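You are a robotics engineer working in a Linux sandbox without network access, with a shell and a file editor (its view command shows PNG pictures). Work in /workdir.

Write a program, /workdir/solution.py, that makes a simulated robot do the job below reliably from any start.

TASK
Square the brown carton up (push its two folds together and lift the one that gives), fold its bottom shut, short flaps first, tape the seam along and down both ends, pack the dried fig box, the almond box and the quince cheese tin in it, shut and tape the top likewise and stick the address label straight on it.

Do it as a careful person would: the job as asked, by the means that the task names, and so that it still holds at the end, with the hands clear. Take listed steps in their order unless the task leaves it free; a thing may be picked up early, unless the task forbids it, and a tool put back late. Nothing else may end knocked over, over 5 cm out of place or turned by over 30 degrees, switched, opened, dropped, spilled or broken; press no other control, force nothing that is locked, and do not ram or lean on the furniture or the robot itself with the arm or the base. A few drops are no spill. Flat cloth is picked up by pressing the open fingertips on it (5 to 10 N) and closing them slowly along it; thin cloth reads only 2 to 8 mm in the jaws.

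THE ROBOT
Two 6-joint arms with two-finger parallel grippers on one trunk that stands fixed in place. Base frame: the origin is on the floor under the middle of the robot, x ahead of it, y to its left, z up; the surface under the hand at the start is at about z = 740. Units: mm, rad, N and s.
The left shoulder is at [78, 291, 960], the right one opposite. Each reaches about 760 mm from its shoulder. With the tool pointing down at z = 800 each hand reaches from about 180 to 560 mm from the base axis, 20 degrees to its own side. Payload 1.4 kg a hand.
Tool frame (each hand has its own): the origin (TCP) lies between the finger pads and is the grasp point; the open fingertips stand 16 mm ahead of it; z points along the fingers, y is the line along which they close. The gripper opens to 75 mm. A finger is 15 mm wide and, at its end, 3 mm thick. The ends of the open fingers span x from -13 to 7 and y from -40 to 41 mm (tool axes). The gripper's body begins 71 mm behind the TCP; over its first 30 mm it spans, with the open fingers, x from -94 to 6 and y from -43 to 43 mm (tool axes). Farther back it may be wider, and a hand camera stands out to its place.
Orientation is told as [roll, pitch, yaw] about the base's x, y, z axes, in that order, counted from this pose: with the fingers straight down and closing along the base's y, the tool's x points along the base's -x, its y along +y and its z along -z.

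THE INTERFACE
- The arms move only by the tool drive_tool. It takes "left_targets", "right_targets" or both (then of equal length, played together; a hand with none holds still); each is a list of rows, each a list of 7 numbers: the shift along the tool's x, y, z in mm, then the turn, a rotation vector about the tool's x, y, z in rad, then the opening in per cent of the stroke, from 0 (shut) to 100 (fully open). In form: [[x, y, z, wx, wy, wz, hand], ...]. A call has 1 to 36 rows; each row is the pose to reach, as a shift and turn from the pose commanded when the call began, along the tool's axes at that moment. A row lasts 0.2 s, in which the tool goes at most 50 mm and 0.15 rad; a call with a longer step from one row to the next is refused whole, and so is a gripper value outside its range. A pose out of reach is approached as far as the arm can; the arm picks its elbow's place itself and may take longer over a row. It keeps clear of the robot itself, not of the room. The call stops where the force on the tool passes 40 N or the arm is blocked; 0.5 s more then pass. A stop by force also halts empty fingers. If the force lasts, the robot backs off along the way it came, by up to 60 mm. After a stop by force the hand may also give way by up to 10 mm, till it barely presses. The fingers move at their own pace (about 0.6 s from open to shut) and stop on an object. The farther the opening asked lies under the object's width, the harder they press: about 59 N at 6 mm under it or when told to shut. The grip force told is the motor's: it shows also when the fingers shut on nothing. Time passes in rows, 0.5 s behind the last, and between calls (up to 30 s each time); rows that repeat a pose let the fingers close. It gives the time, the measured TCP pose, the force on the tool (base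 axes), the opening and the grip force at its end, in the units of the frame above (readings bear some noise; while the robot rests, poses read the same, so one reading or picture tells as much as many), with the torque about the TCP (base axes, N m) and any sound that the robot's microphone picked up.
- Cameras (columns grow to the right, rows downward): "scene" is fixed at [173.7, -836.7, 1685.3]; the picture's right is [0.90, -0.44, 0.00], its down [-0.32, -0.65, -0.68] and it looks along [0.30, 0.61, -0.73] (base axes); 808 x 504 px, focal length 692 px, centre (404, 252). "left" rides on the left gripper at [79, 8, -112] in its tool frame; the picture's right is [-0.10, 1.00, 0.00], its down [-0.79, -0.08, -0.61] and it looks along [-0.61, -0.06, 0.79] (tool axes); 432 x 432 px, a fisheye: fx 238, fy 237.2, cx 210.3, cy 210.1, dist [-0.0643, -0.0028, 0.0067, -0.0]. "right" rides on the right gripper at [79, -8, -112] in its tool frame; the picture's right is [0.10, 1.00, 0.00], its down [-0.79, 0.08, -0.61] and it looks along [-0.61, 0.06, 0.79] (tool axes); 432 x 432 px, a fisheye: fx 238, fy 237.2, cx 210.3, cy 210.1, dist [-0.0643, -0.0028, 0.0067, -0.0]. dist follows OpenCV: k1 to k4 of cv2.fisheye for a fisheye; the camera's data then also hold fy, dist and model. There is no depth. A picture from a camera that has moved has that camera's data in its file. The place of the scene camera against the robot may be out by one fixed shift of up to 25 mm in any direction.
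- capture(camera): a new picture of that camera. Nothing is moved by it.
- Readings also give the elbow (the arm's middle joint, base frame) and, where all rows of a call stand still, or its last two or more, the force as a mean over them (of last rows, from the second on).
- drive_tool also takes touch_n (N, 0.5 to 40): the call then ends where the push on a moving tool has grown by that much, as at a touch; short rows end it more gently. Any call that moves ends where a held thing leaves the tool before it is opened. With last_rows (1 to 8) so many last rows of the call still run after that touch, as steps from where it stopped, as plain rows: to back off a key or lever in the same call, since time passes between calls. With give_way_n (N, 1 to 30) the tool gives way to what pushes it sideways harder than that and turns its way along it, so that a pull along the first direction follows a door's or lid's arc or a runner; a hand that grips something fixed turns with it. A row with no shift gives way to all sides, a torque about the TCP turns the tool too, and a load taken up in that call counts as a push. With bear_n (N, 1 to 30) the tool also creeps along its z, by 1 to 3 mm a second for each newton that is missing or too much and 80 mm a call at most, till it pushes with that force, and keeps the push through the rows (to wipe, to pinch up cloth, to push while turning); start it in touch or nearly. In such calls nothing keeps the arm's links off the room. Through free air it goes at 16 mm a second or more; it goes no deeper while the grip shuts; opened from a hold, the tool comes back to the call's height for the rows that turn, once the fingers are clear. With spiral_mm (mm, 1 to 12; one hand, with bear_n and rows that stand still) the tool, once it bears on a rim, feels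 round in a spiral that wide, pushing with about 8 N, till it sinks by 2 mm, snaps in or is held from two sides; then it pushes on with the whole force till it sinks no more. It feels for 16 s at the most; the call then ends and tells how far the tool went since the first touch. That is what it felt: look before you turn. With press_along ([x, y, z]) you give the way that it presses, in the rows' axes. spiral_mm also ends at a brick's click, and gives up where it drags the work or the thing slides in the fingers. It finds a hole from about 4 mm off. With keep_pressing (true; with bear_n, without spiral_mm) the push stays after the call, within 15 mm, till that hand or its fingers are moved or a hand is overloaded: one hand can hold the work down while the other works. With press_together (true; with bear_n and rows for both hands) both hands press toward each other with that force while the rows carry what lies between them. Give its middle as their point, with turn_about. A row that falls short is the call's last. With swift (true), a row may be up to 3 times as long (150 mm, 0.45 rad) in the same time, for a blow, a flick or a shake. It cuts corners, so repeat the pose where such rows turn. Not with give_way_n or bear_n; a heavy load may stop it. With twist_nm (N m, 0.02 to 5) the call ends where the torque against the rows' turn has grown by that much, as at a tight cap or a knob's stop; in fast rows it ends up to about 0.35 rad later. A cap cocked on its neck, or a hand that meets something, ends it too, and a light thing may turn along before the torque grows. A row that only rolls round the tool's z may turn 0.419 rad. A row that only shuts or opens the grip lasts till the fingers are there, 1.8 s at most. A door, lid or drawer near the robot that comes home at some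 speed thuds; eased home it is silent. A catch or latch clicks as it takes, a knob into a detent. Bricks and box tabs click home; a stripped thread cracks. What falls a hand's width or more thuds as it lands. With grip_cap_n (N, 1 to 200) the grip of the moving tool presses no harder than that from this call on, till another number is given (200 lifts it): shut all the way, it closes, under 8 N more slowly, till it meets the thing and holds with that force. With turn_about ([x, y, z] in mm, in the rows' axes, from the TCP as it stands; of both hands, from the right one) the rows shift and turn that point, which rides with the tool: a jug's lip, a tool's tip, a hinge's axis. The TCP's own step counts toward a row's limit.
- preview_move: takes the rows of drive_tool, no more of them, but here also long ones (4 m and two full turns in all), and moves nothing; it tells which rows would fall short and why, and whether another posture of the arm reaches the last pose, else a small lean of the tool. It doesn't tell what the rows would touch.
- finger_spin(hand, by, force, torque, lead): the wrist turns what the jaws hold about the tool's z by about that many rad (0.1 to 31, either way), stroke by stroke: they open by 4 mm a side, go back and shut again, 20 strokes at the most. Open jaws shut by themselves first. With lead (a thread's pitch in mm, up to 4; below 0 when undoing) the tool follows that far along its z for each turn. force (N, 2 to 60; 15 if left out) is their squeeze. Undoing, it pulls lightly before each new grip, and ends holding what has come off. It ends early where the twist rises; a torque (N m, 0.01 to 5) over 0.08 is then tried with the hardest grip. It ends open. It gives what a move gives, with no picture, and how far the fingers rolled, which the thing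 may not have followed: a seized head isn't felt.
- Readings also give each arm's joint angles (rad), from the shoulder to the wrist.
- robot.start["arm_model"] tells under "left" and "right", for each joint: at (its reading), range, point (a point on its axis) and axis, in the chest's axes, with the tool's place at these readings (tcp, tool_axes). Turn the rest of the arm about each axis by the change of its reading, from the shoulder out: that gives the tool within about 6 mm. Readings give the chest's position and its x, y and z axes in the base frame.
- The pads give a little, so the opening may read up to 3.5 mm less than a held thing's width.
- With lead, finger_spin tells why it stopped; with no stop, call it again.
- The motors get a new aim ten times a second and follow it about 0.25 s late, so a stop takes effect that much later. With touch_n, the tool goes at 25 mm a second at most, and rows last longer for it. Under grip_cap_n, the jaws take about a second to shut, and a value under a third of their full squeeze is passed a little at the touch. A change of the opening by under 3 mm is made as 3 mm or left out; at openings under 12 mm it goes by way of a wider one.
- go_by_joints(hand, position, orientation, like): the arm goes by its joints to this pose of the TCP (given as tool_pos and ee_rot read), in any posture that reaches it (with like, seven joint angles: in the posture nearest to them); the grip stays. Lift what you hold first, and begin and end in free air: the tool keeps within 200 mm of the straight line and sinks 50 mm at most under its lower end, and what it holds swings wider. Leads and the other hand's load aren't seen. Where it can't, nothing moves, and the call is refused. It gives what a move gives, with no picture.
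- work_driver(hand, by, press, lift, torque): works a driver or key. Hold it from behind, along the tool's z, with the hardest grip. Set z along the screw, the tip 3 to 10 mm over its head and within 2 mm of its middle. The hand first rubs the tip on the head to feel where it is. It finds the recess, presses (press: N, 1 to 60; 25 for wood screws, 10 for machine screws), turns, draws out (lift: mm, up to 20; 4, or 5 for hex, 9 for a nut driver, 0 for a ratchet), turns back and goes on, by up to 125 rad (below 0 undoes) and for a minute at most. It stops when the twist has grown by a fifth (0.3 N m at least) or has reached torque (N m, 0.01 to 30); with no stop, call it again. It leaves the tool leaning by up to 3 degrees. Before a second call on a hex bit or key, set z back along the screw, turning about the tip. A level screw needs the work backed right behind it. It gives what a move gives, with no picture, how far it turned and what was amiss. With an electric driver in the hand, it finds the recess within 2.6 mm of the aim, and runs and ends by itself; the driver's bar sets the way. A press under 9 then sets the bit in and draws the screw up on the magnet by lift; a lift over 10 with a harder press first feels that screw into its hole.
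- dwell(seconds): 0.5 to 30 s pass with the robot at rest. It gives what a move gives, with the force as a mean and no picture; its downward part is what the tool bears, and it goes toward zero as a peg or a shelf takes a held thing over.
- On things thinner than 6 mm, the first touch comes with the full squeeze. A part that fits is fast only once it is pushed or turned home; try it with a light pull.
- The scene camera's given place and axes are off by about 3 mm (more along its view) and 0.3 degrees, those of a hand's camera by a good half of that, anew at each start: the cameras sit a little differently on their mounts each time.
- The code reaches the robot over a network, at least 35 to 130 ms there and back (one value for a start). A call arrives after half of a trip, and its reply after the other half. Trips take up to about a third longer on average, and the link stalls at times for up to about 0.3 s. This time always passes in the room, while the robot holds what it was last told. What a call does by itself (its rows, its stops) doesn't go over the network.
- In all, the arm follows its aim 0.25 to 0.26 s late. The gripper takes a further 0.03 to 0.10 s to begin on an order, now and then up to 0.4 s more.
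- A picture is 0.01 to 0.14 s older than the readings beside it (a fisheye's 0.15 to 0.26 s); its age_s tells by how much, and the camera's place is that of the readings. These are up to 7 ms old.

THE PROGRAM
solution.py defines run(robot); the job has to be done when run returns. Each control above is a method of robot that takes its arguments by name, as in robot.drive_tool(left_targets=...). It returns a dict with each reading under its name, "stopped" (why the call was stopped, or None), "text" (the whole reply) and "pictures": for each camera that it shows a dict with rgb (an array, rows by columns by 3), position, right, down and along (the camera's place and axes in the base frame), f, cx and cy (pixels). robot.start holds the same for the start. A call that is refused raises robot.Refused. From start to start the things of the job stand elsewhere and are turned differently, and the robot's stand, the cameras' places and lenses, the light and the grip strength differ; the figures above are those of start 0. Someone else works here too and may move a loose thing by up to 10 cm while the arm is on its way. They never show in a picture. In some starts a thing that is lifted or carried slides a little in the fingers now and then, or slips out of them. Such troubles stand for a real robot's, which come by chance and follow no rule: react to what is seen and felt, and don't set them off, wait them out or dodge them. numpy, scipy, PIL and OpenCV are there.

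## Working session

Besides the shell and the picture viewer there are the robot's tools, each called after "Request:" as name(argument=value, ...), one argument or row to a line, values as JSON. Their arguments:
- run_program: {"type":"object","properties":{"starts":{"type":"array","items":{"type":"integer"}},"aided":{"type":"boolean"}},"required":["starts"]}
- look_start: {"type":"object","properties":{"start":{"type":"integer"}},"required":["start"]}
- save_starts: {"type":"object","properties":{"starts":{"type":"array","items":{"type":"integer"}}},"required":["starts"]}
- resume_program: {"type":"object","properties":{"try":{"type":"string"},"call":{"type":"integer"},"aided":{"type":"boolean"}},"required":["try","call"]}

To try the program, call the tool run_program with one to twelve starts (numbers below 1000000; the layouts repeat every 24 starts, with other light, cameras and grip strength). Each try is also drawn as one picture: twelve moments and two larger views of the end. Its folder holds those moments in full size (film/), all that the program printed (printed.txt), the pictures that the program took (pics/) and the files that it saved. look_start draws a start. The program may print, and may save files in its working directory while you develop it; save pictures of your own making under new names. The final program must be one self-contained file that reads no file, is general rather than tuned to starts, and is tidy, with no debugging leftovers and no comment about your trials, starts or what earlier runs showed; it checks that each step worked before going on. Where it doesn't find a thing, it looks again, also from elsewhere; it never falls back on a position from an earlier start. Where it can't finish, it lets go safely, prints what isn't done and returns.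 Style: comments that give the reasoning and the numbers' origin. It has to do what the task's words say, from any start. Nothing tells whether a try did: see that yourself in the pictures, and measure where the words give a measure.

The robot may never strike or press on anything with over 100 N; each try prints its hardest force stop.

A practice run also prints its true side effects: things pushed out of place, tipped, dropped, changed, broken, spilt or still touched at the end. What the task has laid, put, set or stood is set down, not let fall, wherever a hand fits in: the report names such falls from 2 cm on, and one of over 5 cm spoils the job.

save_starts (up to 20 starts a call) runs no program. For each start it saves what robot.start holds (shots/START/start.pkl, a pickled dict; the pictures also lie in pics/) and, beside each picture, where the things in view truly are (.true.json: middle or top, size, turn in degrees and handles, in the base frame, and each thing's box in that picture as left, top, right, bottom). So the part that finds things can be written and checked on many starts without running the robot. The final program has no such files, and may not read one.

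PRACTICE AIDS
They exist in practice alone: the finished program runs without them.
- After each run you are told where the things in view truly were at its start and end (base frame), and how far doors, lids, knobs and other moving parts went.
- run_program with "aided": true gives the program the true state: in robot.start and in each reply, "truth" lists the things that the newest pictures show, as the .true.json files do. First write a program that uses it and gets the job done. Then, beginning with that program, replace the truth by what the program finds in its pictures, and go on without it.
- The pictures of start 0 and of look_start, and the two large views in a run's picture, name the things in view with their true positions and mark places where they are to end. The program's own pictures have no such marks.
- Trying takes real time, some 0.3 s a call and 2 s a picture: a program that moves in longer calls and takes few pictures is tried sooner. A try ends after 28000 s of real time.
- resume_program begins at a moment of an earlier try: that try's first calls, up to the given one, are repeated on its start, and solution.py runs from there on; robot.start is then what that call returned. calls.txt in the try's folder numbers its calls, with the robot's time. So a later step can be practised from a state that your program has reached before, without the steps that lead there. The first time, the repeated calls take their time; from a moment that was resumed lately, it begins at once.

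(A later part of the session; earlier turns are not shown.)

```bash
cd /workdir && cat src/h_flaps.py src/j_turn.py
```

```text
# ---------------------------------------------------------------- folding the flaps

TIP_END = vec(-2, 0, 16)      # middle of the shut fingertips' end face


def spring_back(angle):
    """Where a flap comes to rest after it was bent this far (measured from 50 to 155 degrees)."""
    return max(0.62 * (angle - 10 * DEG), 0)


def flap_hold(c, wall, side, angle=0.0, lean=52 * DEG, off=40, radius=55):
    """A grip on an open flap, 20 mm deep, from a hand that leans along it: upright, it would be out of reach."""
    _, along, out, _ = c.wall(wall)
    edge = c.R[:, 2] * np.cos(angle) - out * np.sin(angle)
    return to(c.on_flap(wall, angle, radius, -BOARD / 2) + along * side * off,
              axes(-edge * np.cos(lean) - along * side * np.sin(lean), along * side))


def grip_flap(rig, hand, way):
    rig.move(hand, way, speed=10)
    rig.move(hand, to(gap=0), hold=4)
    rig.arm[hand].width = BOARD
    rig.check_grip(hand, 'flap')


def leave_flap(rig, hand):
    rig.arm[hand].empty()
    rig.move(hand, to(gap=20), hold=2)
    rig.move(hand, backed(rig.arm[hand].aim, 60), speed=14, hold=1)


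@persistent
def shift_open(rig, place, within=12):
    """Moves the standing carton by one of its long flaps, unless it is within so many mm of the place."""
    def ways(wall, side, lean):
        c, (xy, yaw) = rig.carton, place
        path = [flap_hold(c.moved(c.p[:2] + (xy - c.p[:2]) * t, c.yaw + wrap(yaw - c.yaw) * t), wall, side,
                          c.flaps[UP, wall], lean) for t in np.linspace(0, 1, 5)]
        return [backed(path[0], 60, 45), *path, backed(path[-1], 60)]

    if stands_at(rig.carton, place, within):
        return
    options = lambda hand: [(abs(lean - 52) / 100 + abs(rig.carton.flaps[UP, wall]) / 2, wall, SIDE[hand], lean * DEG)
                            for wall, lean in product(('far', 'near'), (40, 52, 64))]
    plans = {h: rig.choose(h, options(h), ways, list(rig.things.values()), 45, other=False) for h in HANDS}
    hand = max(HANDS, key=lambda h: plans[h][0])
    how = plans[hand][1]
    rig.rest(OTHER[hand])
    rig.arm[hand].spot = NOTHING
    rig.come(hand, ways(*how)[0])
    confirm(rig, hand)
    path = ways(*how)[1:-1]
    grip_flap(rig, hand, path[0])
    # Lifted by 5 mm the wall hardly rubs, and the carton keeps its shape; the soft wrist's lag is then made up for.
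    rig.move(hand, *[to(p + 5 * Z, R) for p, R, *_ in path], speed=12, turn=0.08, hold=1)
    rig.carton = rig.carton.moved(*place)
    rig.move(hand, to(path[-1][0] - rig.miss(hand) * (1, 1, 0)), speed=6, hold=1)
    leave_flap(rig, hand)
    if not stands_at(look(rig, hand), place, 20):
        raise Retry('the carton does not go to its place')


def crease(rig, hand, wall):
    """Folds a flap inward with the fingertips on its edge.

    A push on its face would slide the empty carton away. Pressing down on the edge folds it with a force that the
    table takes, and adds the friction for the 1.2 N inward that get it started.
    """
    long = wall in ('near', 'far')

    def way(angle, lean, pitch, camera, off, lift=0.0, down=0.0, inward=0.0):
        _, along, out, _ = rig.carton.wall(wall)
        lean = min(lean + angle / 5, max(lean, 20 * DEG))
        R = rot(out * pitch) @ axes(-Z * np.cos(lean) - out * np.sin(lean), camera * out)
        return tip_at(rig.carton.on_flap(wall, angle, FLAP) + along * off + lift * Z, R, TIP_END, 0, -down * Z - inward * out)

    # The tips' end face holds best on the edge when the hand leans outward a little.
    first = rig.carton.flaps[UP, wall]
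    options = [(max((14 - lean) / 120, (lean - 14) / 40) + abs(pitch) / 150 + abs(off) / 1500, lean * DEG, pitch * DEG, camera, off)
               for lean, pitch, camera, off in product(range(-26, 25, 5), range(-24, 25, 3), (1, -1),
                                                       (0, -35, 35, -70, 70) if long else (0, -25, 25))]
    # Forces measured on a long flap; a short one needs 0.8 of them.
    down = lambda a: (1.0 if long else 0.8) * np.interp(a / DEG, [0, 35, 60, 90], [9, 9, 7.5, 4.5])
    inward = lambda a: np.interp(a / DEG, [0, 15, 60, 90], [0, 1.2, 0.5, 0])
    rest = spring_back(SQUARE)
    plan = lambda *o: ([way(first, *o, lift=12), way(rest, *o, lift=22)]
                       + [way(a, *o, down=down(a)) for a in np.linspace(first, SQUARE, 4)])
    giving = [(UP, w) for w in WALLS if w == wall or rig.carton.flaps[UP, w] > 30 * DEG]
    rig.rest(OTHER[hand])
    rig.arm[hand].spot = TIP_END
    how = rig.choose(hand, options, plan, rig.room(giving), 0)[1]
    rig.come(hand, way(first, *how, lift=12))
    first = confirm(rig, hand).flaps[UP, wall]
    rig.touched.add(wall)
    rig.move(hand, way(first, *how, lift=8), way(first, *how, lift=4), speed=5, hold=1)
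    rig.settle(hand)
    rig.move(hand, way(first, *how, lift=0))
    arc = np.linspace(first, SQUARE, max(int((SQUARE - first) / (7 * DEG)), 6) + 2)
    for part in np.split(arc, (1, 3, 5, 7)):
        rig.move(hand, *[way(a, *how, down=down(a), inward=inward(a)) for a in part], speed=6, hold=1)
        # Too high, the flap is stuck and the tips drag the carton along. Too low, they have slipped off the edge,
        # which only matters while the flap is steep: later they fold it by its face.
        high = rig.miss(hand)[2]
        if (high > 13 and part[-1] < arc[-1]) or (high < -13 and part[0] < 22 * DEG):
            raise Retry(f'the {wall} flap does not fold')
    rig.move(hand, way(80 * DEG, *how, down=2), way((SQUARE + rest) / 2, *how, lift=3), way(rest, *how, lift=8),
             way(rest, *how, lift=22), speed=10, hold=1)
    rig.carton = rig.carton.bent(wall, rest)
    look(rig, hand)


def overbend(rig, hand, wall):
    """Bends a creased short flap on to 150 degrees, so that it comes to rest level and the long ones pass over it.

    One finger pushes it down while the other stands outside the wall; shutting them then leaves the carton in place.
    """
    def way(height, inside, gap, lean, off, tilt, down=0.0):
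        """lean is along the wall; the tilt toward the hand's own side gains reach up high."""
        middle, along, out, _ = rig.carton.wall(wall)
        R = axes(-Z + along * np.tan(lean) - out * np.tan(np.interp(height, [-25, 62], [0, tilt])), -along)
        return tip_at(middle + Z * (CREASE[wall] + height) + along * off - out * (inside - gap / 2), R, TIP, gap, -down * Z)

    options = [(abs(lean - 4) / 100 + tilt / 80, lean * DEG, off, tilt * DEG)
               for lean, off, tilt in product(range(0, 21, 4), range(-40, -9, 5), (0, 5, 10, 15))]
    plan = lambda *o: [way(62, 38, 52, *o), way(15, 38, 52, *o, 5), way(-35, 38, 52, *o, 3)]
    rig.rest(OTHER[hand])
    rig.arm[hand].spot = TIP
    how = rig.choose(hand, options, plan, rig.room([(UP, wall), wall]), 52, room=10)[1]
    rig.come(hand, way(62, 38, 52, *how))
    # The push sets in where the finger meets the flap.
    meets = 38 / np.tan(np.clip(confirm(rig, hand).flaps[UP, wall], 35 * DEG, SQUARE))
    rig.touched.add(wall)
    rig.move(hand, way(meets + 5, 38, 52, *how), way(meets - 12, 38, 52, *how, 5), way(-15, 38, 52, *how, 5.5),
             way(-35, 38, 42, *how, 3), speed=7, hold=1)
    rig.move(hand, *[way(-35, gap - 2, gap, *how, 2) for gap in np.linspace(42, 20, 5)[1:]], hold=3)
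    rig.wait(20)              # held for so long, the crease springs back by some 10 degrees less
    rig.move(hand, way(-33, 28, 34, *how, 2), way(-20, 34, 44, *how, 1), way(25, 34, 44, *how), speed=10, hold=1)
    rig.carton = rig.carton.bent(wall, SQUARE)
    look(rig, hand)


@persistent
def fold_short(rig, wall, place):
    """Each hand folds the short flap on its own side."""
    shift_open(rig, place, 15)
    if rig.carton.flaps[UP, wall] < 41 * DEG:
        crease(rig, wall, wall)
    if 41 * DEG < rig.carton.flaps[UP, wall] < 82 * DEG:
        overbend(rig, wall, wall)
    if rig.carton.flaps[UP, wall] < 82 * DEG:
        raise Retry(f'the {wall} flap does not stay down')
    rig.carton = rig.carton.bent(wall, min(rig.carton.flaps[UP, wall], 95 * DEG))       # it creeps back to that


def bend_long(rig, wall):
    """Bends a long flap down in a grip at its end. The push downward keeps the light carton from tipping."""
    def way(angle, side, lean, off, last, down=0.0):
        p, R, *_ = flap_hold(rig.carton, wall, side, angle, lean, off, 60)
        return to(p, R, None, -down * Z)

    first = rig.carton.flaps[UP, wall]
    plan = lambda *o: ([backed(way(first, *o), 55), backed(way(spring_back(o[-1]), *o), 60)]
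                       + [way(a, *o, 8) for a in np.linspace(first, o[-1], 5)])
    options = lambda hand: [((85 - last) / 40 + abs(lean - 60) / 200, SIDE[hand], lean * DEG, off, last * DEG)
                            for lean, off, last in product(range(45, 81, 5), (70, 85), range(65, 86, 5))]
    boxes = rig.room([(UP, w) for w in (wall, 'left', 'right')])
    for hand in HANDS:
        rig.arm[hand].spot = NOTHING
    plans = {h: rig.choose(h, options(h), plan, boxes, 10, room=3, other=False) for h in HANDS}
    hand = max(HANDS, key=lambda h: plans[h][0] + plans[h][1][-1])
    how = plans[hand][1]
    rig.rest(OTHER[hand])
    rig.come(hand, backed(way(first, *how), 55, 40))
    first = confirm(rig, hand).flaps[UP, wall]
    rig.touched.add(wall)
    grip_flap(rig, hand, way(first, *how))
    rig.move(hand, *[way(a, *how, 8) for a in np.linspace(first, how[-1], 10)], speed=8, turn=0.06, hold=1)
    rig.wait(15)
    rest = spring_back(how[-1])
    rig.move(hand, *[way(a, *how, down) for a, down in zip(np.linspace(how[-1], rest, 4), (6, 4, 2, 0))], speed=8)
    rig.carton = rig.carton.bent(wall, rest)
    leave_flap(rig, hand)
    look(rig, hand)


@persistent
def fold_long(rig, wall, place):
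    """Creases a long flap so that it rests leaning inward. Behind the far one no fingertip reaches its edge."""
    is_folded = lambda: rig.carton.flaps[UP, wall] > (40 if wall == 'near' else 30) * DEG
    # The far flap's grip and the taping after it are at the ends of the wrists' ranges.
    if not is_folded():
        shift_open(rig, place, 30 if wall == 'near' else 8)
        if wall == 'near':
            crease(rig, 'right', wall)
        else:
            bend_long(rig, wall)
    if not is_folded():
        raise Retry(f'the {wall} flap does not stay folded')


def seam(c):
    """Middle of the lid, and as rows the directions along the seam (leftward), across it (to the robot), and up."""
    along = level(c.yaw + np.pi / 2)
    return c.p + Z * LID, np.array([along, np.cross(Z, along), Z])


def hold_shut(rig):
    """The open left hand comes down on both long flaps and stays, leaning away from where the tape begins."""
    spot = vec(6, 0, 16)

    def way(at, lean, twist, height, gap=None, down=0.0, share=0.0):
        """share: 1 is midway between the flaps' edges as they stand, 0 on the seam."""
        c, (middle, (along, across, _)) = rig.carton, seam(rig.carton)
        off = share * FLAP / 2 * (np.sin(c.flaps[UP, 'far']) - np.sin(c.flaps[UP, 'near']))
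        R = Rz(twist) @ axes(-Z * np.cos(lean) - along * np.sin(lean), along)
        return tip_at(middle + along * at + across * off + Z * height, R, spot, gap, -down * Z)

    options = [(abs(at - 50) / 200 + abs(lean - 30) / 40 + twist / 60, at, lean * DEG, twist * DEG)
               for at, lean, twist in product((35, 50, 65, 80), (26, 30, 33, 36), (0, 8, 16, 24))]
    rig.arm['left'].spot = spot
    how = rig.choose('left', options, lambda *o: [way(*o, 70), way(*o, 0, down=14)], list(rig.things.values()), 72, other=False)[1]
    rig.come('left', way(*how, 70, 72, share=1))
    c = confirm(rig, 'left')
    rig.touched.add('lid')
    if min(c.flaps[UP, 'near'], c.flaps[UP, 'far']) < 70 * DEG:
        rig.move('left', way(*how, 62, share=1), way(*how, 46, share=1), speed=8)
        rig.move('left', way(*how, 34, down=6, share=0.5), way(*how, 20, 60, 11), way(*how, 8, 40, 13), speed=4)
    else:
        rig.move('left', way(*how, 25, 40), way(*how, 2), speed=8)
    rig.move('left', way(*how, 0, down=14), speed=4, hold=2)
    if abs(rig.miss('left')[2] + 4) > 9:      # the reading runs 0.3 mm a newton ahead of the tips
        raise Retry('the long flaps do not go down')
    rig.carton = rig.carton.bent('near', SQUARE).bent('far', SQUARE)


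# ---------------------------------------------------------------- turning the carton over

def tumble(rig):
    """Tips the carton a quarter turn away from the robot, pinched between the fingertips on its short walls.

    The pinched spot lies on the line from the lower far edge through the centre of gravity, so that the carton hangs
    by it with this edge down. The edge slides while the carton is raised and lowered, and sticks while it goes over
    the top; the hands roll along with it.
    """
    force, rise, fall = 5.5, -10 * DEG, 26 * DEG

    def pinched():
        """The spot, and its distance and angle from that edge. The shut flaps put the weight 11 mm off the middle."""
        c = rig.carton
        forward, corners = level(c.yaw), np.vstack([box.corners() for box in c.boxes()])
        edge = c.p + forward * ((corners - c.p) @ forward).max() + Z * (TABLE - c.p[2])
        arm = 1.42 * (c.place(0, 0, -11) - edge)
        return edge + arm, norm(arm), np.arctan2(arm @ forward, arm[2])

    def state(y, turned):
        """The middle between the fingertips and the carton's yaw when it has turned this far."""
        (centre, radius, first), start = pinched(), rig.carton.yaw
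        share = min(turned / (rise - first), 1)
        swing = radius * (np.sin(np.clip(first + turned, rise, fall)) - np.sin(rise))
        p = centre + (vec(400, y, 0) - centre) * share + X * swing
        return vec(p[0], p[1], TABLE + radius * np.cos(first + turned)), start * (1 - share)

    def tumbled(y, turned):
        c, (p, yaw) = rig.carton, state(y, turned)
        turn = Rz(yaw) @ Ry(turned) @ Rz(-c.yaw)
        return c.but(p=p + turn @ (c.p - pinched()[0]), R=turn @ c.R)

    def way(hand, how, turned, off=0.0, push=0.0, bear=0.0):
        y, lean, roll = how
        p, turn = state(y, turned)
        out = level(turn + np.pi / 2) * SIDE[hand]
        # The tips only grip on an upright face while the fingers point less than 17 degrees downward.
        R = axes(level(turn) * np.sin(lean) - out * np.cos(lean) - Z * 0.17, -Z) @ Rz(SIDE[hand] * (roll - turned))
        return tip_at(p + out * (END + 2 + off), R, TIP_END, 0, Z * bear - out * push)

    def best(hand, y):
        rig.arm[hand].spot = TIP_END
        options = [(lean / 200 + abs(roll - 45) / 400, (y, lean * DEG, roll * DEG))
                   for lean, roll in product(range(0, 46, 5), range(0, 91, 15))]
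        plan = lambda o: [way(hand, o, a, 0, force) for a in angles[::2]] + [way(hand, o, a, 30) for a in angles[::12]]
        return rig.choose(hand, options, plan, list(rig.things.values()), 0, room=15, other=False)

    # It goes over the top straight ahead of the robot, or as much to the right as keeps it and the left hand off the feeder.
    angles = np.linspace(0, SQUARE, 13)
    swept = lambda y: outline([box for angle in angles[4:] for box in tumbled(y, angle).boxes()])
    y = max((-15, -40, -65, -90), key=lambda y: min(best(hand, y)[0] for hand in HANDS) + y / 500
            - crowding(swept(y), rig.things.values(), 20))
    how = {hand: best(hand, y)[1][0] for hand in HANDS}
    both = lambda angles, *a: {h: [way(h, how[h], angle, *a) for angle in angles] for h in HANDS}
    for hand in HANDS:
        rig.come(hand, way(hand, how[hand], 0, 30))
    confirm(rig, 'right')
    rig.go(**both([0], 8), speed=10)
    rig.go(**both([0], -2), speed=3)
    rig.go(**both([0], -3, force), hold=1)
    for part, bear in zip(np.split(angles[1:], 4), (1.0, 0.3, 0.0, 0.5)):
        rig.go(**both(part, -3, force, bear), speed=9, turn=0.07, hold=1)
    rig.go(**both([SQUARE], -3, force, -0.5), hold=1)
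    rig.go(**both([SQUARE], 0))
    rig.go(**both([SQUARE], 30), speed=8, hold=1)
    rig.carton = tumbled(y, SQUARE)
    look(rig, 'right')


@persistent
def turn_over(rig):
    """Stands the carton on its taped end."""
    for _ in range(4):
        if rig.carton.R[2, 2] > -0.7:
            tumble(rig)
    c = rig.carton
    if c.R[2, 2] > -0.7:
        raise GiveUp('the carton does not turn over')
    rig.carton = standing(c.p[:2], c.yaw, True).but(skew=np.pi - c.skew)
```

```bash
cd /workdir && cat src/k_pack.py src/l_label.py src/m_job.py; cat dev/b.sh; cat dev/S; cat dev/L; cat dev/ed.py
```

```text
# ---------------------------------------------------------------- the goods

# Where each is set down: across and along the carton, and the hand's tilt, which keeps it off the far wall. The tin
# stays 50 mm from the end, under the short flap's sweep. For the near ones the hand just fits in, with its outer
# finger at the near wall and the wrist's motor at the far flap's edge.
PLACES = {'fig': (37, -18, 20 * DEG), 'almond': (-20, -53, 2.5 * DEG), 'tin': (-20, 29, 2.5 * DEG)}
# Hand and camera are 203 mm long and only fit in, with 9 mm to spare, when leaning and this far off the middle.
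PITCH, OFF_MIDDLE = 18 * DEG, 31


def packing_grip(name):
    return grip_on(GOODS[name], PITCH, 0 if name == 'tin' else OFF_MIDDLE + PLACES[name][1] * SIDE[OWNER[name]])


def stow(rig, name):
    """Sets the held one of the goods on the carton's floor."""
    hand, size, (across, along, tilt) = OWNER[name], GOODS[name], PLACES[name]
    arm = rig.arm[hand]

    def way(height, aside=0):
        c = rig.carton
        # Above the rim, where the arm is at its longest, the hand leans toward the robot.
        R = c.R @ Ry(-np.interp(height, [45, 130], [tilt, 8 * DEG])) @ Rz(-SIDE[hand] * SQUARE)
        low = size[1] / 2 * abs(np.sin(tilt)) + size[2] / 2 * np.cos(tilt)
        p = c.place(np.interp(height, [45, 130], [across, 5]), along + aside * np.sign(along), 2 * BOARD - LID + low + height)
        return to(p + R @ arm.grip[0], R @ arm.grip[1])

    rig.come(hand, way(200))
    measure_grip(rig, hand)
    if has_slid(arm, packing_grip(name)):
        raise Retry(f'the {name} slides in the hand')
    confirm(rig, hand)
    rig.move(hand, way(175), way(130), way(85), speed=12)
    for aside in (0, 7):      # if it meets a neighbour on the way down, it is tried again nearer to the carton's end
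        rig.move(hand, way(45, aside), speed=8, hold=1)
        rig.settle(hand)
        rig.check_grip(hand, name)
        rig.move(hand, way(22, aside), speed=7, hold=1)
        if rig.miss(hand)[2] < 7:
            break
    rig.move(hand, way(4 if across > 0 else 7, aside), speed=7, hold=1)
    rig.check_grip(hand, name)
    way_out = [way(45, aside), way(130), way(175)]
    rig.things[name] = rig.things[name].at(rig.carton.place(across, along, -30), rig.carton.yaw + SQUARE)
    arm.empty()
    rig.move(hand, to(gap=size[1] + 7), hold=3)
    rig.move(hand, *way_out, speed=12, hold=1)


def in_carton(rig, name):
    """Whether a thing that slipped out of the hand in or over the carton shows in it.

    The boxes show by 4 square cm of their colour. In the shade the tin looks like card, so it takes its rim.
    """
    c, hand, kind = rig.carton, OWNER[name], KINDS[name]
    if rig.arm[hand].holding or norm((rig.things[name].p - c.p)[:2]) > 150:
        return False
    picture = view(rig, hand, c.p, vec(0.2, 0.55 * SIDE[hand], 1), 260)
    if name == 'tin':
        p = c.place(0, 0, 2 * BOARD - LID + GOODS[name][2] / 2)
        rim = lambda x: placed(kind.shape, p + x[:3], rot(x[3:]))
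        return any(refine(picture, 'brown', rim, (x, y, 0, 0, 0, 0), (6, 6, 4, 0.1, 0.1, 0.01)).share > 0.68
                   for x, y, _ in sweep(picture, 'brown', rim(np.zeros(6)), p, 80, 0, 5))
    spots = np.array([c.place(x, y, -12) for x, y in product(range(-65, 66, 5), range(-95, 96, 5))])
    return picture.mask(kind.colour)[picture.pixels(picture.project(spots))].sum() > 16


@persistent
def pack(rig, name, place):
    """Packs one of the goods, with the carton at this place."""
    hand, grip = OWNER[name], packing_grip(name)
    if not in_carton(rig, name):
        if has_slid(rig.arm[hand], grip) or not stands_at(rig.carton, place, 20):
            put_back(rig, hand)
        shift_open(rig, place, 20)
        if not rig.arm[hand].holding:
            set_aside(rig, name, rig.carton.boxes())
            rig.things[name], = rig.choose(hand, [(0, t) for t in both_ends(rig.things[name])], lambda t: down_to(t, grip),
                                           rig.room([name]), OPEN, other=False)[1]
            take(rig, hand, name, grip)
        stow(rig, name)
    del rig.things[name]
    look(rig, hand)


# ---------------------------------------------------------------- the label

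LABEL_PINCH = vec(-40, 0, 0)      # in its frame: 17 mm into the 23 mm that stand out over the feeder
LAYING_DIP = 14 * DEG             # with its own droop, the label's far end then comes down first


def on_label(pose, dip, swing, camera, back=0.0, above=0.0, gap=None):
    """The fingers lie over and under the label's near end; pose is its middle and the way to its far end."""
    z = Rz(pose[1] + swing) @ vec(np.cos(dip), 0, -np.sin(dip))
    return tip_at(pose[0] + Rz(pose[1]) @ LABEL_PINCH - level(pose[1] + swing) * back + Z * above,
                  axes(z, camera * np.cross(Z, z)), TIP, gap)


def label_place(c):
    """On the far flap, as the leaflet shows, with its long side along the seam and 8 mm from the edge."""
    middle, (along, across, _) = seam(c)
    return middle - across * 31, heading(-along)


def laying(pose, height, swing, camera):
    """The hand comes down in an arc about the label's far end, 97 mm ahead, which touches from a height of 45 mm on."""
    return on_label(pose, LAYING_DIP, swing, camera, np.sqrt(97 ** 2 - min(height, 45) ** 2) - 97, height)


def dab(c, at, height, gap=None, down=0.0):
    """The right fingertips on the label, this far along it, leaning away from the left hand."""
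    along = seam(c)[1][0]
    return tip_at(label_place(c)[0] + along * at + Z * height, axes(-Z + 0.45 * along, along), TIP, gap, -down * Z)


def label_in(picture, p, R, spread):
    """The label's middle and heading in a picture, if it lies about so."""
    fits = [fit_thing(picture, 'label', p + R @ vec(a, b, 0), R, spread, 6) for a, b in product((0, -12, 12), repeat=2)]
    fit = max(fits, key=lambda fit: fit.score)
    return (fit.pose[0], heading(fit.pose[1][:, 0])) if fit.matched > 20 and fit.share > 0.6 else None


def peel_label(rig):
    """Takes the label by its free end and peels it off the feeder, upward and back."""
    arm = rig.arm['left']
    rig.rest('right')
    aim_camera(rig, 'left', rig.things['label'].p, vec(-0.4, 0, 1), 200)
    label = find(rig, 'left', 'label')
    pose, place = (label.p, label.yaw), label_place(rig.carton)
    options = [(abs(dip - 15) / 100 + abs(swing) / 100, dip * DEG, swing * DEG, camera)
               for dip, swing, camera in product(range(5, 41, 5), range(-30, 31, 10), (1, -1))]
    plan = lambda dip, *o: [on_label(pose, dip, *o, 45), on_label(pose, dip, *o), on_label(pose, dip, *o, 30, 50),
                            laying(place, 80, *o), laying(place, 25, *o)]
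    arm.spot = TIP
    how = rig.choose('left', options, plan, rig.room(['label']), 30)[1]
    rig.come('left', on_label(pose, *how, 45, 0, 30))
    rig.move('left', on_label(pose, *how), speed=8, hold=1)
    rig.move('left', to(gap=0), hold=4)
    arm.holding, arm.grip, arm.width = 'peeled label', how[1:], LABEL[2]
    arm.held = np.array([(0, 0, z, 40) for z in (40, 85)])
    rig.move('left', on_label(pose, *how, 5, 20), speed=5, hold=1)
    rig.move('left', on_label(pose, *how, 30, 50), on_label(pose, *how, 50, 100), speed=8, hold=1)


@persistent
def lay_label(rig):
    """The left hand lays the label down, and lets go once the right has pressed its far half on."""
    arm = rig.arm['left']
    if not arm.holding:
        peel_label(rig)
    how = arm.grip
    rig.come('left', laying(label_place(rig.carton), 80, *how))
    # Seen by the same camera as the carton, the label shows how far to the side and how askew the hand has it.
    aim_camera(rig, 'right', label_place(rig.carton)[0] + Z * 40, Z - 0.7 * seam(rig.carton)[1][0], 240)
    c = confirm(rig, 'right')
    (middle, yaw), across, pointing = label_place(c), seam(c)[1][1], heading(rig.at('left')[1][:, 2]) - how[0]
    hanging = Rz(pointing) @ Ry(LAYING_DIP + 10 * DEG)
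    expected = rig.point('left') - hanging @ LABEL_PINCH
    seen = label_in(snap(rig, 'right', True), expected, hanging, (6, 6, 6, 0.1, 0.1, 0.1))
    if not seen:
        arm.empty()
        raise Retry('the label is not in the hand')
    pose = middle - across * ((seen[0] - expected) @ across), yaw - wrap(seen[1] - pointing)
    rig.move('left', *[laying(pose, height, *how) for height in (65, 50, 38, 26, 14)], speed=6, hold=1)
    arm.held = None
    rig.arm['right'].spot = TIP
    rig.come('right', dab(c, -35, 30, 45))
    rig.move('right', dab(c, -35, 0), dab(c, -35, -2, down=8), speed=6, hold=1)
    arm.empty()
    rig.move('left', to(gap=10), hold=3)
    rig.move('left', on_label(pose, LAYING_DIP, *how, 25, 17), on_label(pose, LAYING_DIP, *how, 45, 50), speed=6, hold=1)
    rig.move('right', dab(c, -35, 0), dab(c, -35, 30), speed=10)


@persistent
def press_label(rig):
    """Presses the label on from its far end to its near end, and checks that it lies straight."""
    c = rig.carton
    rig.rest('left')
    rig.arm['right'].spot = TIP
    rig.come('right', dab(c, -50, 30, 45))
    for at in (-50, -15, 5, 25, 48):
        rig.move('right', dab(c, at, 12), dab(c, at, 0), dab(c, at, -2, down=8), speed=6, hold=1)
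        rig.move('right', dab(c, at, 0), dab(c, at, 12), speed=6)
    rig.shift('right', 30 * Z)
    picture = view(rig, 'right', label_place(c)[0], vec(-0.3, -0.6, 1), 240)
    middle, yaw = label_place(refit(picture, c).carton)
    seen = label_in(picture, middle, Rz(yaw), (8, 8, 1.5, 0.01, 0.01, 0.1))
    if not seen or abs(wrap(seen[1] - yaw)) > 5 * DEG:
        raise GiveUp('the label lies askew' if seen else 'the label is not on the carton')


def stick_label(rig):
    lay_label(rig)
    press_label(rig)


# ---------------------------------------------------------------- the job

# The carton's places (x, y and yaw), chosen for the arms' reach.
BOTTOM = vec(452, -94), 5 * DEG
LEFT_PACKS = vec(425, 20), -14 * DEG
TOP = vec(461, -110), 4.5 * DEG

STEPS = [('find the things', survey),
         ('square the carton up', open_carton),
         ('fold its bottom shut', fold_flaps, BOTTOM),
         ('tape the bottom', seal, BOTTOM),
         ('turn the carton over', turn_over),
         ('pack the fig box', pack, 'fig', LEFT_PACKS),
         ('pack the almond box', pack, 'almond', LEFT_PACKS),
         ('pack the tin', pack, 'tin', TOP),
         ('fold the top shut', fold_flaps, TOP),
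         ('tape the top', seal, TOP),
         ('stick the label on', stick_label)]


@persistent
def clear_hands(rig):
    """Sets down what the hands still hold, and takes them away from the work."""
    for hand in HANDS:
        put_back(rig, hand)
        rig.arm[hand].empty()
    rig.rest(*HANDS)


def attempt(rig, step, *args):
    """Whether a step worked. If not, it says why and frees the hands."""
    try:
        step(rig, *args)
        return True
    except (GiveUp, rig.robot.Refused) as trouble:
        print(f'Stopped: {trouble}.')
    for hand in HANDS:
        with suppress(GiveUp, rig.robot.Refused):
            rig.back_off(hand)
    return False


def run(robot):
    cv2.setNumThreads(1)
    rig, undone = Rig(robot), []
    for what, step, *args in STEPS:
        if undone or not attempt(rig, step, *args):
            undone.append(what)
    if undone:
        attempt(rig, clear_hands)
    if 'gun' in rig.homes and not attempt(rig, return_gun):
        undone.append('put the tape gun back')
    if not attempt(rig, clear_hands):
        undone.append('clear the hands')
    print('Not done: ' + '; '.join(undone) if undone else 'The parcel is packed, taped and labelled.')
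#!/bin/bash
# usage: b.sh exp.py|stage [run mark]
cd /workdir
if [ -f "$1" ]; then cat src/[a-w]*.py dev/dev.py dev/z3.py $1 > solution.py; else (cat src/[a-w]*.py dev/dev.py dev/z3.py; echo "def exp(g): real(g) if '$1'=='real' else stages(g,'$1')") > solution.py; fi
python3 - "$2" "$3" >> solution.py <<'G'
import sys,pickle,glob
st=None;n=0
if sys.argv[1]:
    run=glob.glob(f'/workdir/runs/{sys.argv[1]}' if 'start' in sys.argv[1] else f'/workdir/runs/{sys.argv[1]}*')[0]; d=pickle.load(open(run+'/log.pkl','rb'))
    _,n,st=[m for m in d['marks'] if m[0]==sys.argv[2]][-1]; print('resume',run.split('/')[-1],'call',n,file=sys.stderr)
import os; print(f'ST={st!r}\nN0={n}\nPEEK={os.environ.get("PEEK","").split()}')
G
python3 -c "import ast;ast.parse(open('/workdir/solution.py').read())"
#!/usr/bin/env python3
# S run : one summary per start
import sys,glob,re
for f in sorted(glob.glob(f'/workdir/runs/{sys.argv[1]}*/log.txt'),key=lambda f:int(re.search(r'start(\d+)',f).group(1))):
    step=''; out=[]; mark=''; n=''; lab=''
    for l in open(f):
        s=l.strip(); m=re.match(r'([a-z_]+) .*t=\d+ #(\d+)',s)
        if m: step=m.group(1)+(' '+s.split()[2][:6] if m.group(1) in('take','crease','overbend') else ''); n=m.group(2)
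        k=re.search(r'\[#(\d+)',s); n=k.group(1) if k else n
        if s.startswith('== mark'): mark=s.split()[2]
        elif s.startswith('!!RETRY'): out.append(f"{step}#{n}: "+re.sub(r'stopped in |; the commanded.*|the ','',s[8:])[:48])
        elif s.startswith(('Stopped','Not done')) or 'Error' in s: out.append(s[:70].upper())
        elif s.startswith('>>') and 'snap' not in s and 'rip' not in s and not('overbend' in step and 'left the tool' in s): 
            t=f"{step}{s.split()[1]}: "+re.sub(r'the |heard : ','',s.split(' ',3)[3])[:44]
            if not out or out[-1].split(':')[1][:20]!=t.split(':')[1][:20]: out.append(t)
        elif '] label (' in s or '] label None' in s: lab=s.split('true')[1].replace('array','').replace('np.float64','')
        elif s.startswith('END'): end=s[4:]
    tapes=sum(l.strip().startswith('lay_tape') for l in open(f))
    print(f.split('/')[-2].split('_')[1][5:],mark,end,'tapes',tapes,re.sub(r'[ ()]+',' ',lab),*['\n    '+o for o in out[:int(sys.argv[2]) if sys.argv[2:] else 9]])
#!/bin/bash
# L run [from-pattern] : compact log
f=/workdir/runs/$1/log.txt
awk -v p="${2:-survey}" '$0~p{s=1} s' $f | grep -vE '^ *choose . (1.00|-125|-333)|^shift_open' | sed -E 's/ tilt 90//; s/ +/ /g; s/ LOW.*//; s/\[ /[/g' | cut -c1-${3:-150}
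def sub(f,a,b):
    f='/workdir/src/'+f+'.py' if '/' not in f else f
    s=open(f).read(); assert s.count(a)==1,(f,a[:60],s.count(a)); open(f,'w').write(s.replace(a,b))
def between(f,a,b,new):
    f='/workdir/src/'+f+'.py' if '/' not in f else f
    s=open(f).read(); assert s.count(a)==1,(f,a,s.count(a)); i=s.index(a); j=s.index(b,i) if b else len(s); open(f,'w').write(s[:i]+new+s[j:])
```

```bash
cd /workdir && export OMP_NUM_THREADS=1 && cat dev/lw.py && python3 dev/lw.py 085 | head -70; cat dev/dev.py | head -150
```

```text
# lw.py run : the roller's way over the left edge (read), for each taping
exec(open('/workdir/dev/vis.py').read())
for f in sorted(glob.glob(f'/workdir/runs/{sys.argv[1]}*/log.txt')):
    run=f.split('/')[-2]; d=pickle.load(open(f[:-3]+'pkl','rb')); L=open(f).read(); R={e['n']:e['r'] for e in d['log']}
    for a,b in re.findall(r'hold_beside .*?#(\d+)\n(?:.*\n)*?  tear_off .*#(\d+)',L):
        a,b=int(a),int(b); pic=[p for p in d['pics'] if p['n']<a and p['cam']=='right'][-1]; A=Arm('right'); A.__dict__.update(pic['arm'])
        c=Carton(**pic['prior']); middle,S=seam(c); out=[]
        for p in d['plays']:
            if p['h']=='right' and a-1<=p['n']<=b and 'roll' in p['who']:
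                P,Q=A.pose(p['read']+A.offset-PLAY*p['sense']); x=S@(P+Q@A.spot-middle); G=Q@A.grip[1].T
                h=R[p['n']].get('heard') or ''
                out.append(f"{x[0]-END:.0f},{x[2]:.0f}"+('*' if abs(p['sense']).max()>1.01 else '')+('S' if 'snap' in h else 'r' if 'rip' in h else '')+(f"<{(S@G[:,2])[0]/DEG:.0f},{(S@G[:,2])[2]/DEG:.0f}>" if len(out) in(1,) or p['n']>=b-1 else ''))
        print(run[9:],a,'B' if c.p[2]>830 else 'T',' '.join(out))
48 325 B -44,7r -16,8r<1,-0> -8,9 -1,9 4,8 10,2 14,-1 19,-4 13,-9 13,-22S 7,-21*r<5,-0> 5,-50*r<4,-0>
48 409 B -44,8r -15,8r<3,0> -5,9 2,9 7,5 10,2 16,0 21,-5 13,-14 13,-19r 8,-25*r<6,0> 8,-44*r<6,0>
48 744 T -40,8r -15,8r<1,0> -6,9 -1,10 3,10 13,2 17,-3 10,2 11,-0r 10,-0<-3,-0> 9,-2<-3,-0>
48 827 T -43,8r -14,8r<1,-0> -5,9 -1,10 6,7 13,1 17,-5 11,0 10,-1 9,-1<-3,-0> 9,-3<-3,-0>
48 910 T -43,8r -16,7r<1,-0> -6,9 0,9 10,2 14,-3 10,-1 13,-23 12,-27r<-3,-0> 12,-53*r<-2,-0>
49 356 B -42,9r -18,9r<1,0> -7,10 -1,10 3,10 10,5 15,1 19,-2 16,-10r 16,-13 11,-32*r<3,0> 11,-52*r<3,0>
49 694 T -41,10r -15,8r<1,-0> -5,10 1,10 5,10 13,5 16,2 21,-3 19,-11r 18,-13 16,-24r<-0,-0> 14,-57r<-0,0>
50 396 B -44,5r -16,5r<1,-0> -8,7 -1,7 3,7 10,3 15,-3 20,-6 15,-11S 16,-17 9,-26*r<5,0> 7,-52*r<4,0>
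50 490 B -39,0 -19,3<-0,-1> -8,5 -2,0 3,-2 7,-5 13,-6 17,-7 21,-8 6,-9 7,-18 -1,-29*<3,0> -2,-54*<3,0>
50 573 B -39,5 -14,5<1,-0> -7,8 -0,6 6,5 9,3 14,-1S 19,-4 24,-3 29,-3 34,-3 15,-12* 15,-14r 8,-27*r<4,0> 8,-48*r<4,0>
52 336 B -50,7r -24,9r<1,0> -14,11 -6,11 -2,10 4,3 8,1 14,-3 7,-10 7,-19 3,-30*r<4,0> 2,-54*r<4,0>
52 678 T -42,9r -17,9r<1,0> -8,11 -1,12 6,9 12,3 17,-3 9,3 10,1r 8,0<-2,0> 8,-3<-2,0>
52 762 T -40,9r -18,9r<1,0> -7,11 -2,12 -0,11 11,5 15,0 21,-4 16,-10r 15,-20 13,-23r<-1,-0> 13,-56r<-2,0>
53 349 B -44,7r -18,7r<1,-0> -7,9 -1,9 3,9 9,8 15,2 20,-3 24,-4 19,-15*r 19,-15 8,-31*r<4,0> 7,-56*r<3,0>
53 686 T -43,8r -16,8r<1,0> -8,10 -1,10 6,9 11,4 15,1 19,-1 23,-0 28,-2 34,-3 18,-11r 17,-17 16,-29*r<-1,-0> 15,-58*r<-1,0>
55 298 B -43,10r -17,10r<1,0> -7,12 1,12 7,8 12,2 16,-2 13,-4 13,-25 10,-30*r<5,0> 10,-53*r<4,0>
55 626 T -43,10r -16,10r<2,0> -7,12 -0,12 6,9 10,5 16,4 20,-1 14,-5r 13,-19 11,-32r<-1,-0> 11,-52*r<-2,0>
56 316 B -43,8r -17,7r<1,-0> -9,9 -1,9 3,9 10,5 15,1 19,-2 25,-0 29,-0 33,-0 17,-9S 17,-15 13,-31*r<4,0> 11,-52*r<4,-0>
56 404 B -45,8r -17,8r<0,0> -8,9 -1,10 6,8 11,2 15,-2 20,-7 14,-14 14,-18r 10,-28*r<3,-0> 9,-52*r<2,-0>
56 767 T -42,7r -18,6r<1,-0> -7,8 -2,8 1,8 10,3 15,-2 18,-6 16,-6r 16,-19 15,-29r<-2,-0> 12,-55*r<-2,0>
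57 325 B -41,7r -15,6r<1,-0> -7,7 0,7 5,7 11,4 17,-2 22,-5 27,-6 17,-10S 17,-15 10,-30*r<5,-0> 7,-54*r<4,0>
61 383 B -41,6r -17,6r<6,2> -7,7 -1,7 2,8 10,5 18,-7 16,-11r 15,-16 9,-29*r<9,2> 8,-50*r<9,1>
61 720 T -42,4r -20,5r<1,-0> -9,7 -3,8 -1,7 10,2 15,-3 18,-6 12,-1r 11,-3r 9,-4<-2,-1> 9,-6<-2,-0>
61 804 T -41,4r -17,3r<1,-0> -8,5 -2,5 2,5 9,3 15,-5 19,-9 17,-13r 16,-15 14,-28r<-2,-0> 11,-54*r<-2,0>
62 311 B -40,8r -17,7r<1,0> -8,8 0,9 4,9 10,7 15,1 20,-3 25,-2 30,-4 19,-11*S 18,-14 10,-30*r<5,1> 8,-52*r<4,0>
62 397 B -42,8r -15,8r<1,0> -7,9 0,10 6,9 12,2 16,-3 13,-2r 15,-23r 11,-34*<4,0> 7,-51*r<5,0>
62 728 T -42,7r -17,8r<2,0> -7,9 -5,9 1,9 9,6 13,1 17,-4 15,-7r 15,-17 13,-24r<-1,-0> 12,-58*r<-1,0>
63 327 B -43,6r -18,6r<1,-0> -8,8 -4,8 0,7 7,6 13,-1 18,-8 15,-13r 15,-16 4,-31*r<4,0> 4,-52*r<3,0>
63 665 T -38,7r -16,6r<1,0> -6,8 -4,8 -0,8 10,6 16,-3r 19,-6 18,-13r 17,-15 16,-30r<-1,-0> 14,-52r<-1,0>
64 365 B -43,7r -16,7r<1,-0> -7,9 0,8 6,5 12,-0 15,-4 10,0 9,-1r 6,-0*<2,-0> 6,-4*<1,-0>
64 448 B -40,7r -13,7r<1,-0> -4,8 3,7 9,2 14,-2 17,-6 14,-8 14,-19r 10,-31*r<3,0> 9,-50*r<2,0>
64 810 T -41,7r -15,7r<1,-0> -6,8 -1,8 3,8 10,2 15,-2 20,-6 16,-10r 15,-18 14,-27r<-1,-0> 14,-52*r<-2,0>


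# ================= dev only
import pickle, contextlib, time as _time
CAL6={'left': {'off': [0.003, 0.01336, -0.00106, 0.05125, 0.0129, -0.01617], 'base': [13.87, 1.57, 0.2], 'eye': [-0.78425, 0.1867, -1.87198, -0.00441, -0.00619, 0.00025]}, 'right': {'off': [0.01306, 0.00241, -0.00057, -0.0752, 0.02708, 0.02859], 'base': [-16.36, -1.68, 5.19], 'eye': [-0.72112, 0.49226, 0.93442, -0.00329, -0.0062, 0.00042]}}
KNOWN={'arm_model','stopped','text','time','chest position','chest axes','pictures','truth','taken','stops so far'}
LOG=dict(log=[],pics=[],marks=[])
def things(t):
    if isinstance(t,dict): t=t.get('things',t)
    return {x['name']:x for x in t or []}
OCREASE={'front':55.5,'back':55.5,'left':52.,'right':52.}; OWALLS=('front','left','back','right'); OEND={'bottom':-1,'top':1}
class OldCarton:
    """Frame: x from the bottom to the top, y along the front wall toward the left wall, z from front to back.

    The origin is where the middle will be once it is square, fixed to the front wall.
    """

    def __init__(self, p, R, skew=np.pi / 2, flaps=None):
        self.p, self.R, self.skew = p, R, skew
        self.flaps = dict(flaps or {(e, w): 0.0 for e in OEND for w in OWALLS})

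    def copy(self, **change):
        twin = OldCarton(self.p, self.R, self.skew, self.flaps)
        twin.__dict__.update(change)
        return twin

    def place(self, x, y, z):
        return self.p + self.R @ vec(x, y, z)

    def wall(self, name):
        """Middle, direction along it, outward normal and length of a wall, in the base frame."""
        rise = vec(0, -np.cos(self.skew), np.sin(self.skew))
        a, b = vec(0, LONG / 2, -SHORT / 2), vec(0, -LONG / 2, -SHORT / 2)
        start, end = {'front': (b, a), 'left': (a, a + rise * SHORT), 'back': (a + rise * SHORT, b + rise * SHORT),
                      'right': (b + rise * SHORT, b)}[name]
        along = unit(end - start)
        out = np.cross(along, X)
        return self.p + self.R @ ((start + end + out * BOARD) / 2), self.R @ along, self.R @ out, norm(end - start)

    def hinge(self, end, name):
        """Middle of a flap's crease, the flap's direction when open, and the wall's outward normal."""
        middle, _, out, _ = self.wall(name)
        up = self.R[:, 0] * OEND[end]
        return middle + up * OCREASE[name], up, out

    def on_flap(self, end, name, angle, radius, lift=0.0):
        """A point at this radius from the crease, `lift` off the flap's outer face, with the flap at this angle."""
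        crease, up, out = self.hinge(end, name)
        c, s = np.cos(angle), np.sin(angle)
        return crease + (up * c - out * s) * radius + (out * c + up * s) * (lift + BOARD / 2)

    def panels(self):
        """The twelve boards as boxes: first axis away from the carton's middle, second along the wall."""
        boxes = {}
        for name in OWALLS:
            middle, along, out, length = self.wall(name)
            boxes[name] = Box(middle, np.column_stack([self.R[:, 0], along, out]), (2 * OCREASE[name], length, BOARD))
            for end in OEND:
                crease, up, _ = self.hinge(end, name)
                c, s = np.cos(self.flaps[end, name]), np.sin(self.flaps[end, name])
                R = np.column_stack([up * c - out * s, along, out * c + up * s])
                boxes[end, name] = Box(crease + R[:, 0] * FLAP / 2, R, (FLAP, length - 6, BOARD))
        return boxes

    def boxes(self):
        return list(self.panels().values())

def old_carton(T):
    c=OldCarton(np.zeros(3),np.eye(3)); c.known=set()
    for w in ('right','left','back'):
        t=T.get(f'brown carton {w} wall')
        if t: c.skew=(180-t['now'] if w=='back' else t['now'])*DEG
    A=[];B=[]
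    for e in OEND:
        for w in OWALLS:
            t=T.get(f'brown carton {w} {e} flap')
            if t:
                c.known.add((e,w)); c.flaps[e,w]=t['now']*DEG; A+=[c.hinge(e,w)[0],c.panels()[e,w].centre]; B+=[t['pivot'],t['centre']]
    for w in OWALLS[1:]:
        t=T.get(f'brown carton {w} wall')
        if t: A.append(c.wall(w)[0]); B.append(t['centre'])
    if len(A)<4: return None
    A=np.array(A);B=np.array(B,float); r,_=Rotation.align_vectors(B-B.mean(0),A-A.mean(0)); c.R=r.as_matrix(); c.p=B.mean(0)-c.R@A.mean(0)
    return c
def true_carton(T,like=None):
    "new-frame carton; labelled as near to `like` as can be"
    o=old_carton(T or {})
    if o is None: return None
    L=like.R if like else (np.eye(3) if abs(o.R[2,0])>.7 else Ry(-np.pi/2))
    Rs=[np.column_stack([np.cross(o.R[:,1]*sy,o.R[:,0]*sz),o.R[:,1]*sy,o.R[:,0]*sz]) for sy in(1,-1) for sz in(1,-1)]
    R=max(Rs,key=lambda R:np.trace(L.T@R)); f,b=o.wall('front')[0],o.wall('back')[0]; d=R.T@(b-f); d*=np.sign(d[0])
    c=Carton((f+b)/2,R,np.arctan2(d[0]-BOARD,-d[1]),like.flaps if like else None); c.known=set()
    for w in WALLS:
        ow=min(OWALLS,key=lambda k:norm(o.wall(k)[0]-c.wall(w)[0]))
        for e in (UP,LOW):
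            oe='top' if (o.R[:,0]@R[:,2])*e>0 else 'bottom'
            if (oe,ow) in o.known: c.flaps[e,w]=o.flaps[oe,ow]; c.known.add((e,w))
    known=c.known; del c.known; true_carton.known=known
    return c
def tell(c,known=None,low=True):
    if c is None: return '-'
    f=lambda e:' '.join(f"{w[0]}{c.flaps[e,w]/DEG:.0f}" if known is None or (e,w) in known else w[0]+'?' for w in WALLS)
    tilt=np.arccos(np.clip(c.R[2,2],-1,1))/DEG
    return f"c={np.round(c.p).astype(int)} yaw {c.yaw/DEG:.1f} skew {c.skew/DEG:.0f}"+(f" tilt {tilt:.0f}" if tilt>1.5 else '')+f" UP {f(UP)}"+(f" LOW {f(LOW)}" if low else '')
def brief(t,like=None):
    c=true_carton(things(t),like); return tell(c,true_carton.known if c else None)
NAMES={'fig':'dried fig box','almond':'almond box','tin':'quince cheese tin','label':'address label','gun':'red tape gun','leaflet':'leaflet'}
def gun_truth(T):
    t=T['red tape gun']; R=Rz(t['yaw']*DEG); return vec(*t['centre'])+R@vec(36.5,10.5,0),R
def truepose(T,n):
    t=T.get(NAMES[n])
    if not t: return None
    if n=='gun': p,R=gun_truth(T); return p,heading(R[:,0])
    a=t['yaw']*DEG+(SQUARE if n in('label','leaflet') else 0); p=vec(*t['centre'])
    if n=='leaflet': p=p-level(a)*96.5; p[2]=741
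    return p,a
class Spy:
    """wraps the robot: logs every call"""
    def __init__(s,robot): s.robot=robot; s.start=robot.start; s.Refused=robot.Refused; s.n=0; s.truth={}; s.t=0
    def __getattr__(s,name):
        def call(**kw):
            r=getattr(s.robot,name)(**kw); s.n+=1; s.t=r.get('time',s.t)
            LOG['log'].append(dict(name=name,n=s.n,r={k:v for k,v in r.items() if k not in('pictures','truth','text')},kw={k:v for k,v in kw.items() if 'targets' not in k}))
            for k in r:
                if (k not in KNOWN and not k.startswith(('left','right','stopped'))) or 'short' in k or 'out of reach' in k:
                    if r[k] not in('rip','rip, rip'): print(f'   >> #{s.n} t={s.t:.0f}',k,':',str(r[k])[:160])
            if r.get('stopped'): print(f'   STOP #{s.n}',r['stopped'][:110])
            if name=='capture': s.truth=things(r.get('truth'))
            return r
        return call
G=dict(gauge=np.zeros(3),depth=0,rig=None,quiet=False)
def show(g,h,tag=''):
    p,R=g.at(h); a=g.arm[h]; c,Q=a.aim; s=a.spot
    print(f"   {tag:8s} {h[0]} spot {np.round(p+R@s)} err {np.round(p+R@s-c-Q@s,1)} {np.round(rotvec(R@Q.T)/DEG,1)} w {g.opening(h)}")
def keep(g,name,more=None):
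    st=pickle.dumps(dict(arm={h:g.arm[h].__dict__ for h in HANDS},c=g.carton and g.carton.__dict__,table=g.table.__dict__,
        things={k:(b.p,b.yaw) if isinstance(b,Thing) else b.__dict__ for k,b in g.things.items()},more=more,gauge=G['gauge'],extra={k:getattr(g,k) for k in getattr(g,'KEEP',())}))
    LOG['marks'].append((name,g.robot.n,st)); print(f'== mark {name} call {g.robot.n} t={g.reply["time"]:.0f} cpu {_time.process_time():.0f}')
def _box(d): return Box(d['centre'],d['R'],d['half']*2)
def restore(robot,st):
    if not st: G['rig']=Rig(robot); return G['rig']
    g=Rig.__new__(Rig); g.touched=set(); g.homes={}; g.robot,g.reply,g.rng,g.arm=robot,robot.start,np.random.default_rng(0),{h:Arm(h) for h in HANDS}
    for h in HANDS: g.arm[h].__dict__.update(st['arm'][h])
    g.carton=Carton(**st['c']); g.table=_box(st['table']); g.more=st['more']; G['gauge']=st['gauge']; g.__dict__.update(st['extra'])
    g.things={k:_box(v) if isinstance(v,dict) else Thing(k,*v) for k,v in st['things'].items()}; G['rig']=g
    return g
def _fmt(a):
    if isinstance(a,Thing): return f'{a.name}@{np.round(a.p[:2]).astype(int)}{a.yaw/DEG:.0f}'
    if isinstance(a,Carton): return f'carton@{np.round(a.p[:2]).astype(int)}'
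    if isinstance(a,(list,tuple)): return '('+' '.join(map(_fmt,a))+')' if len(a)<7 else '..'
```

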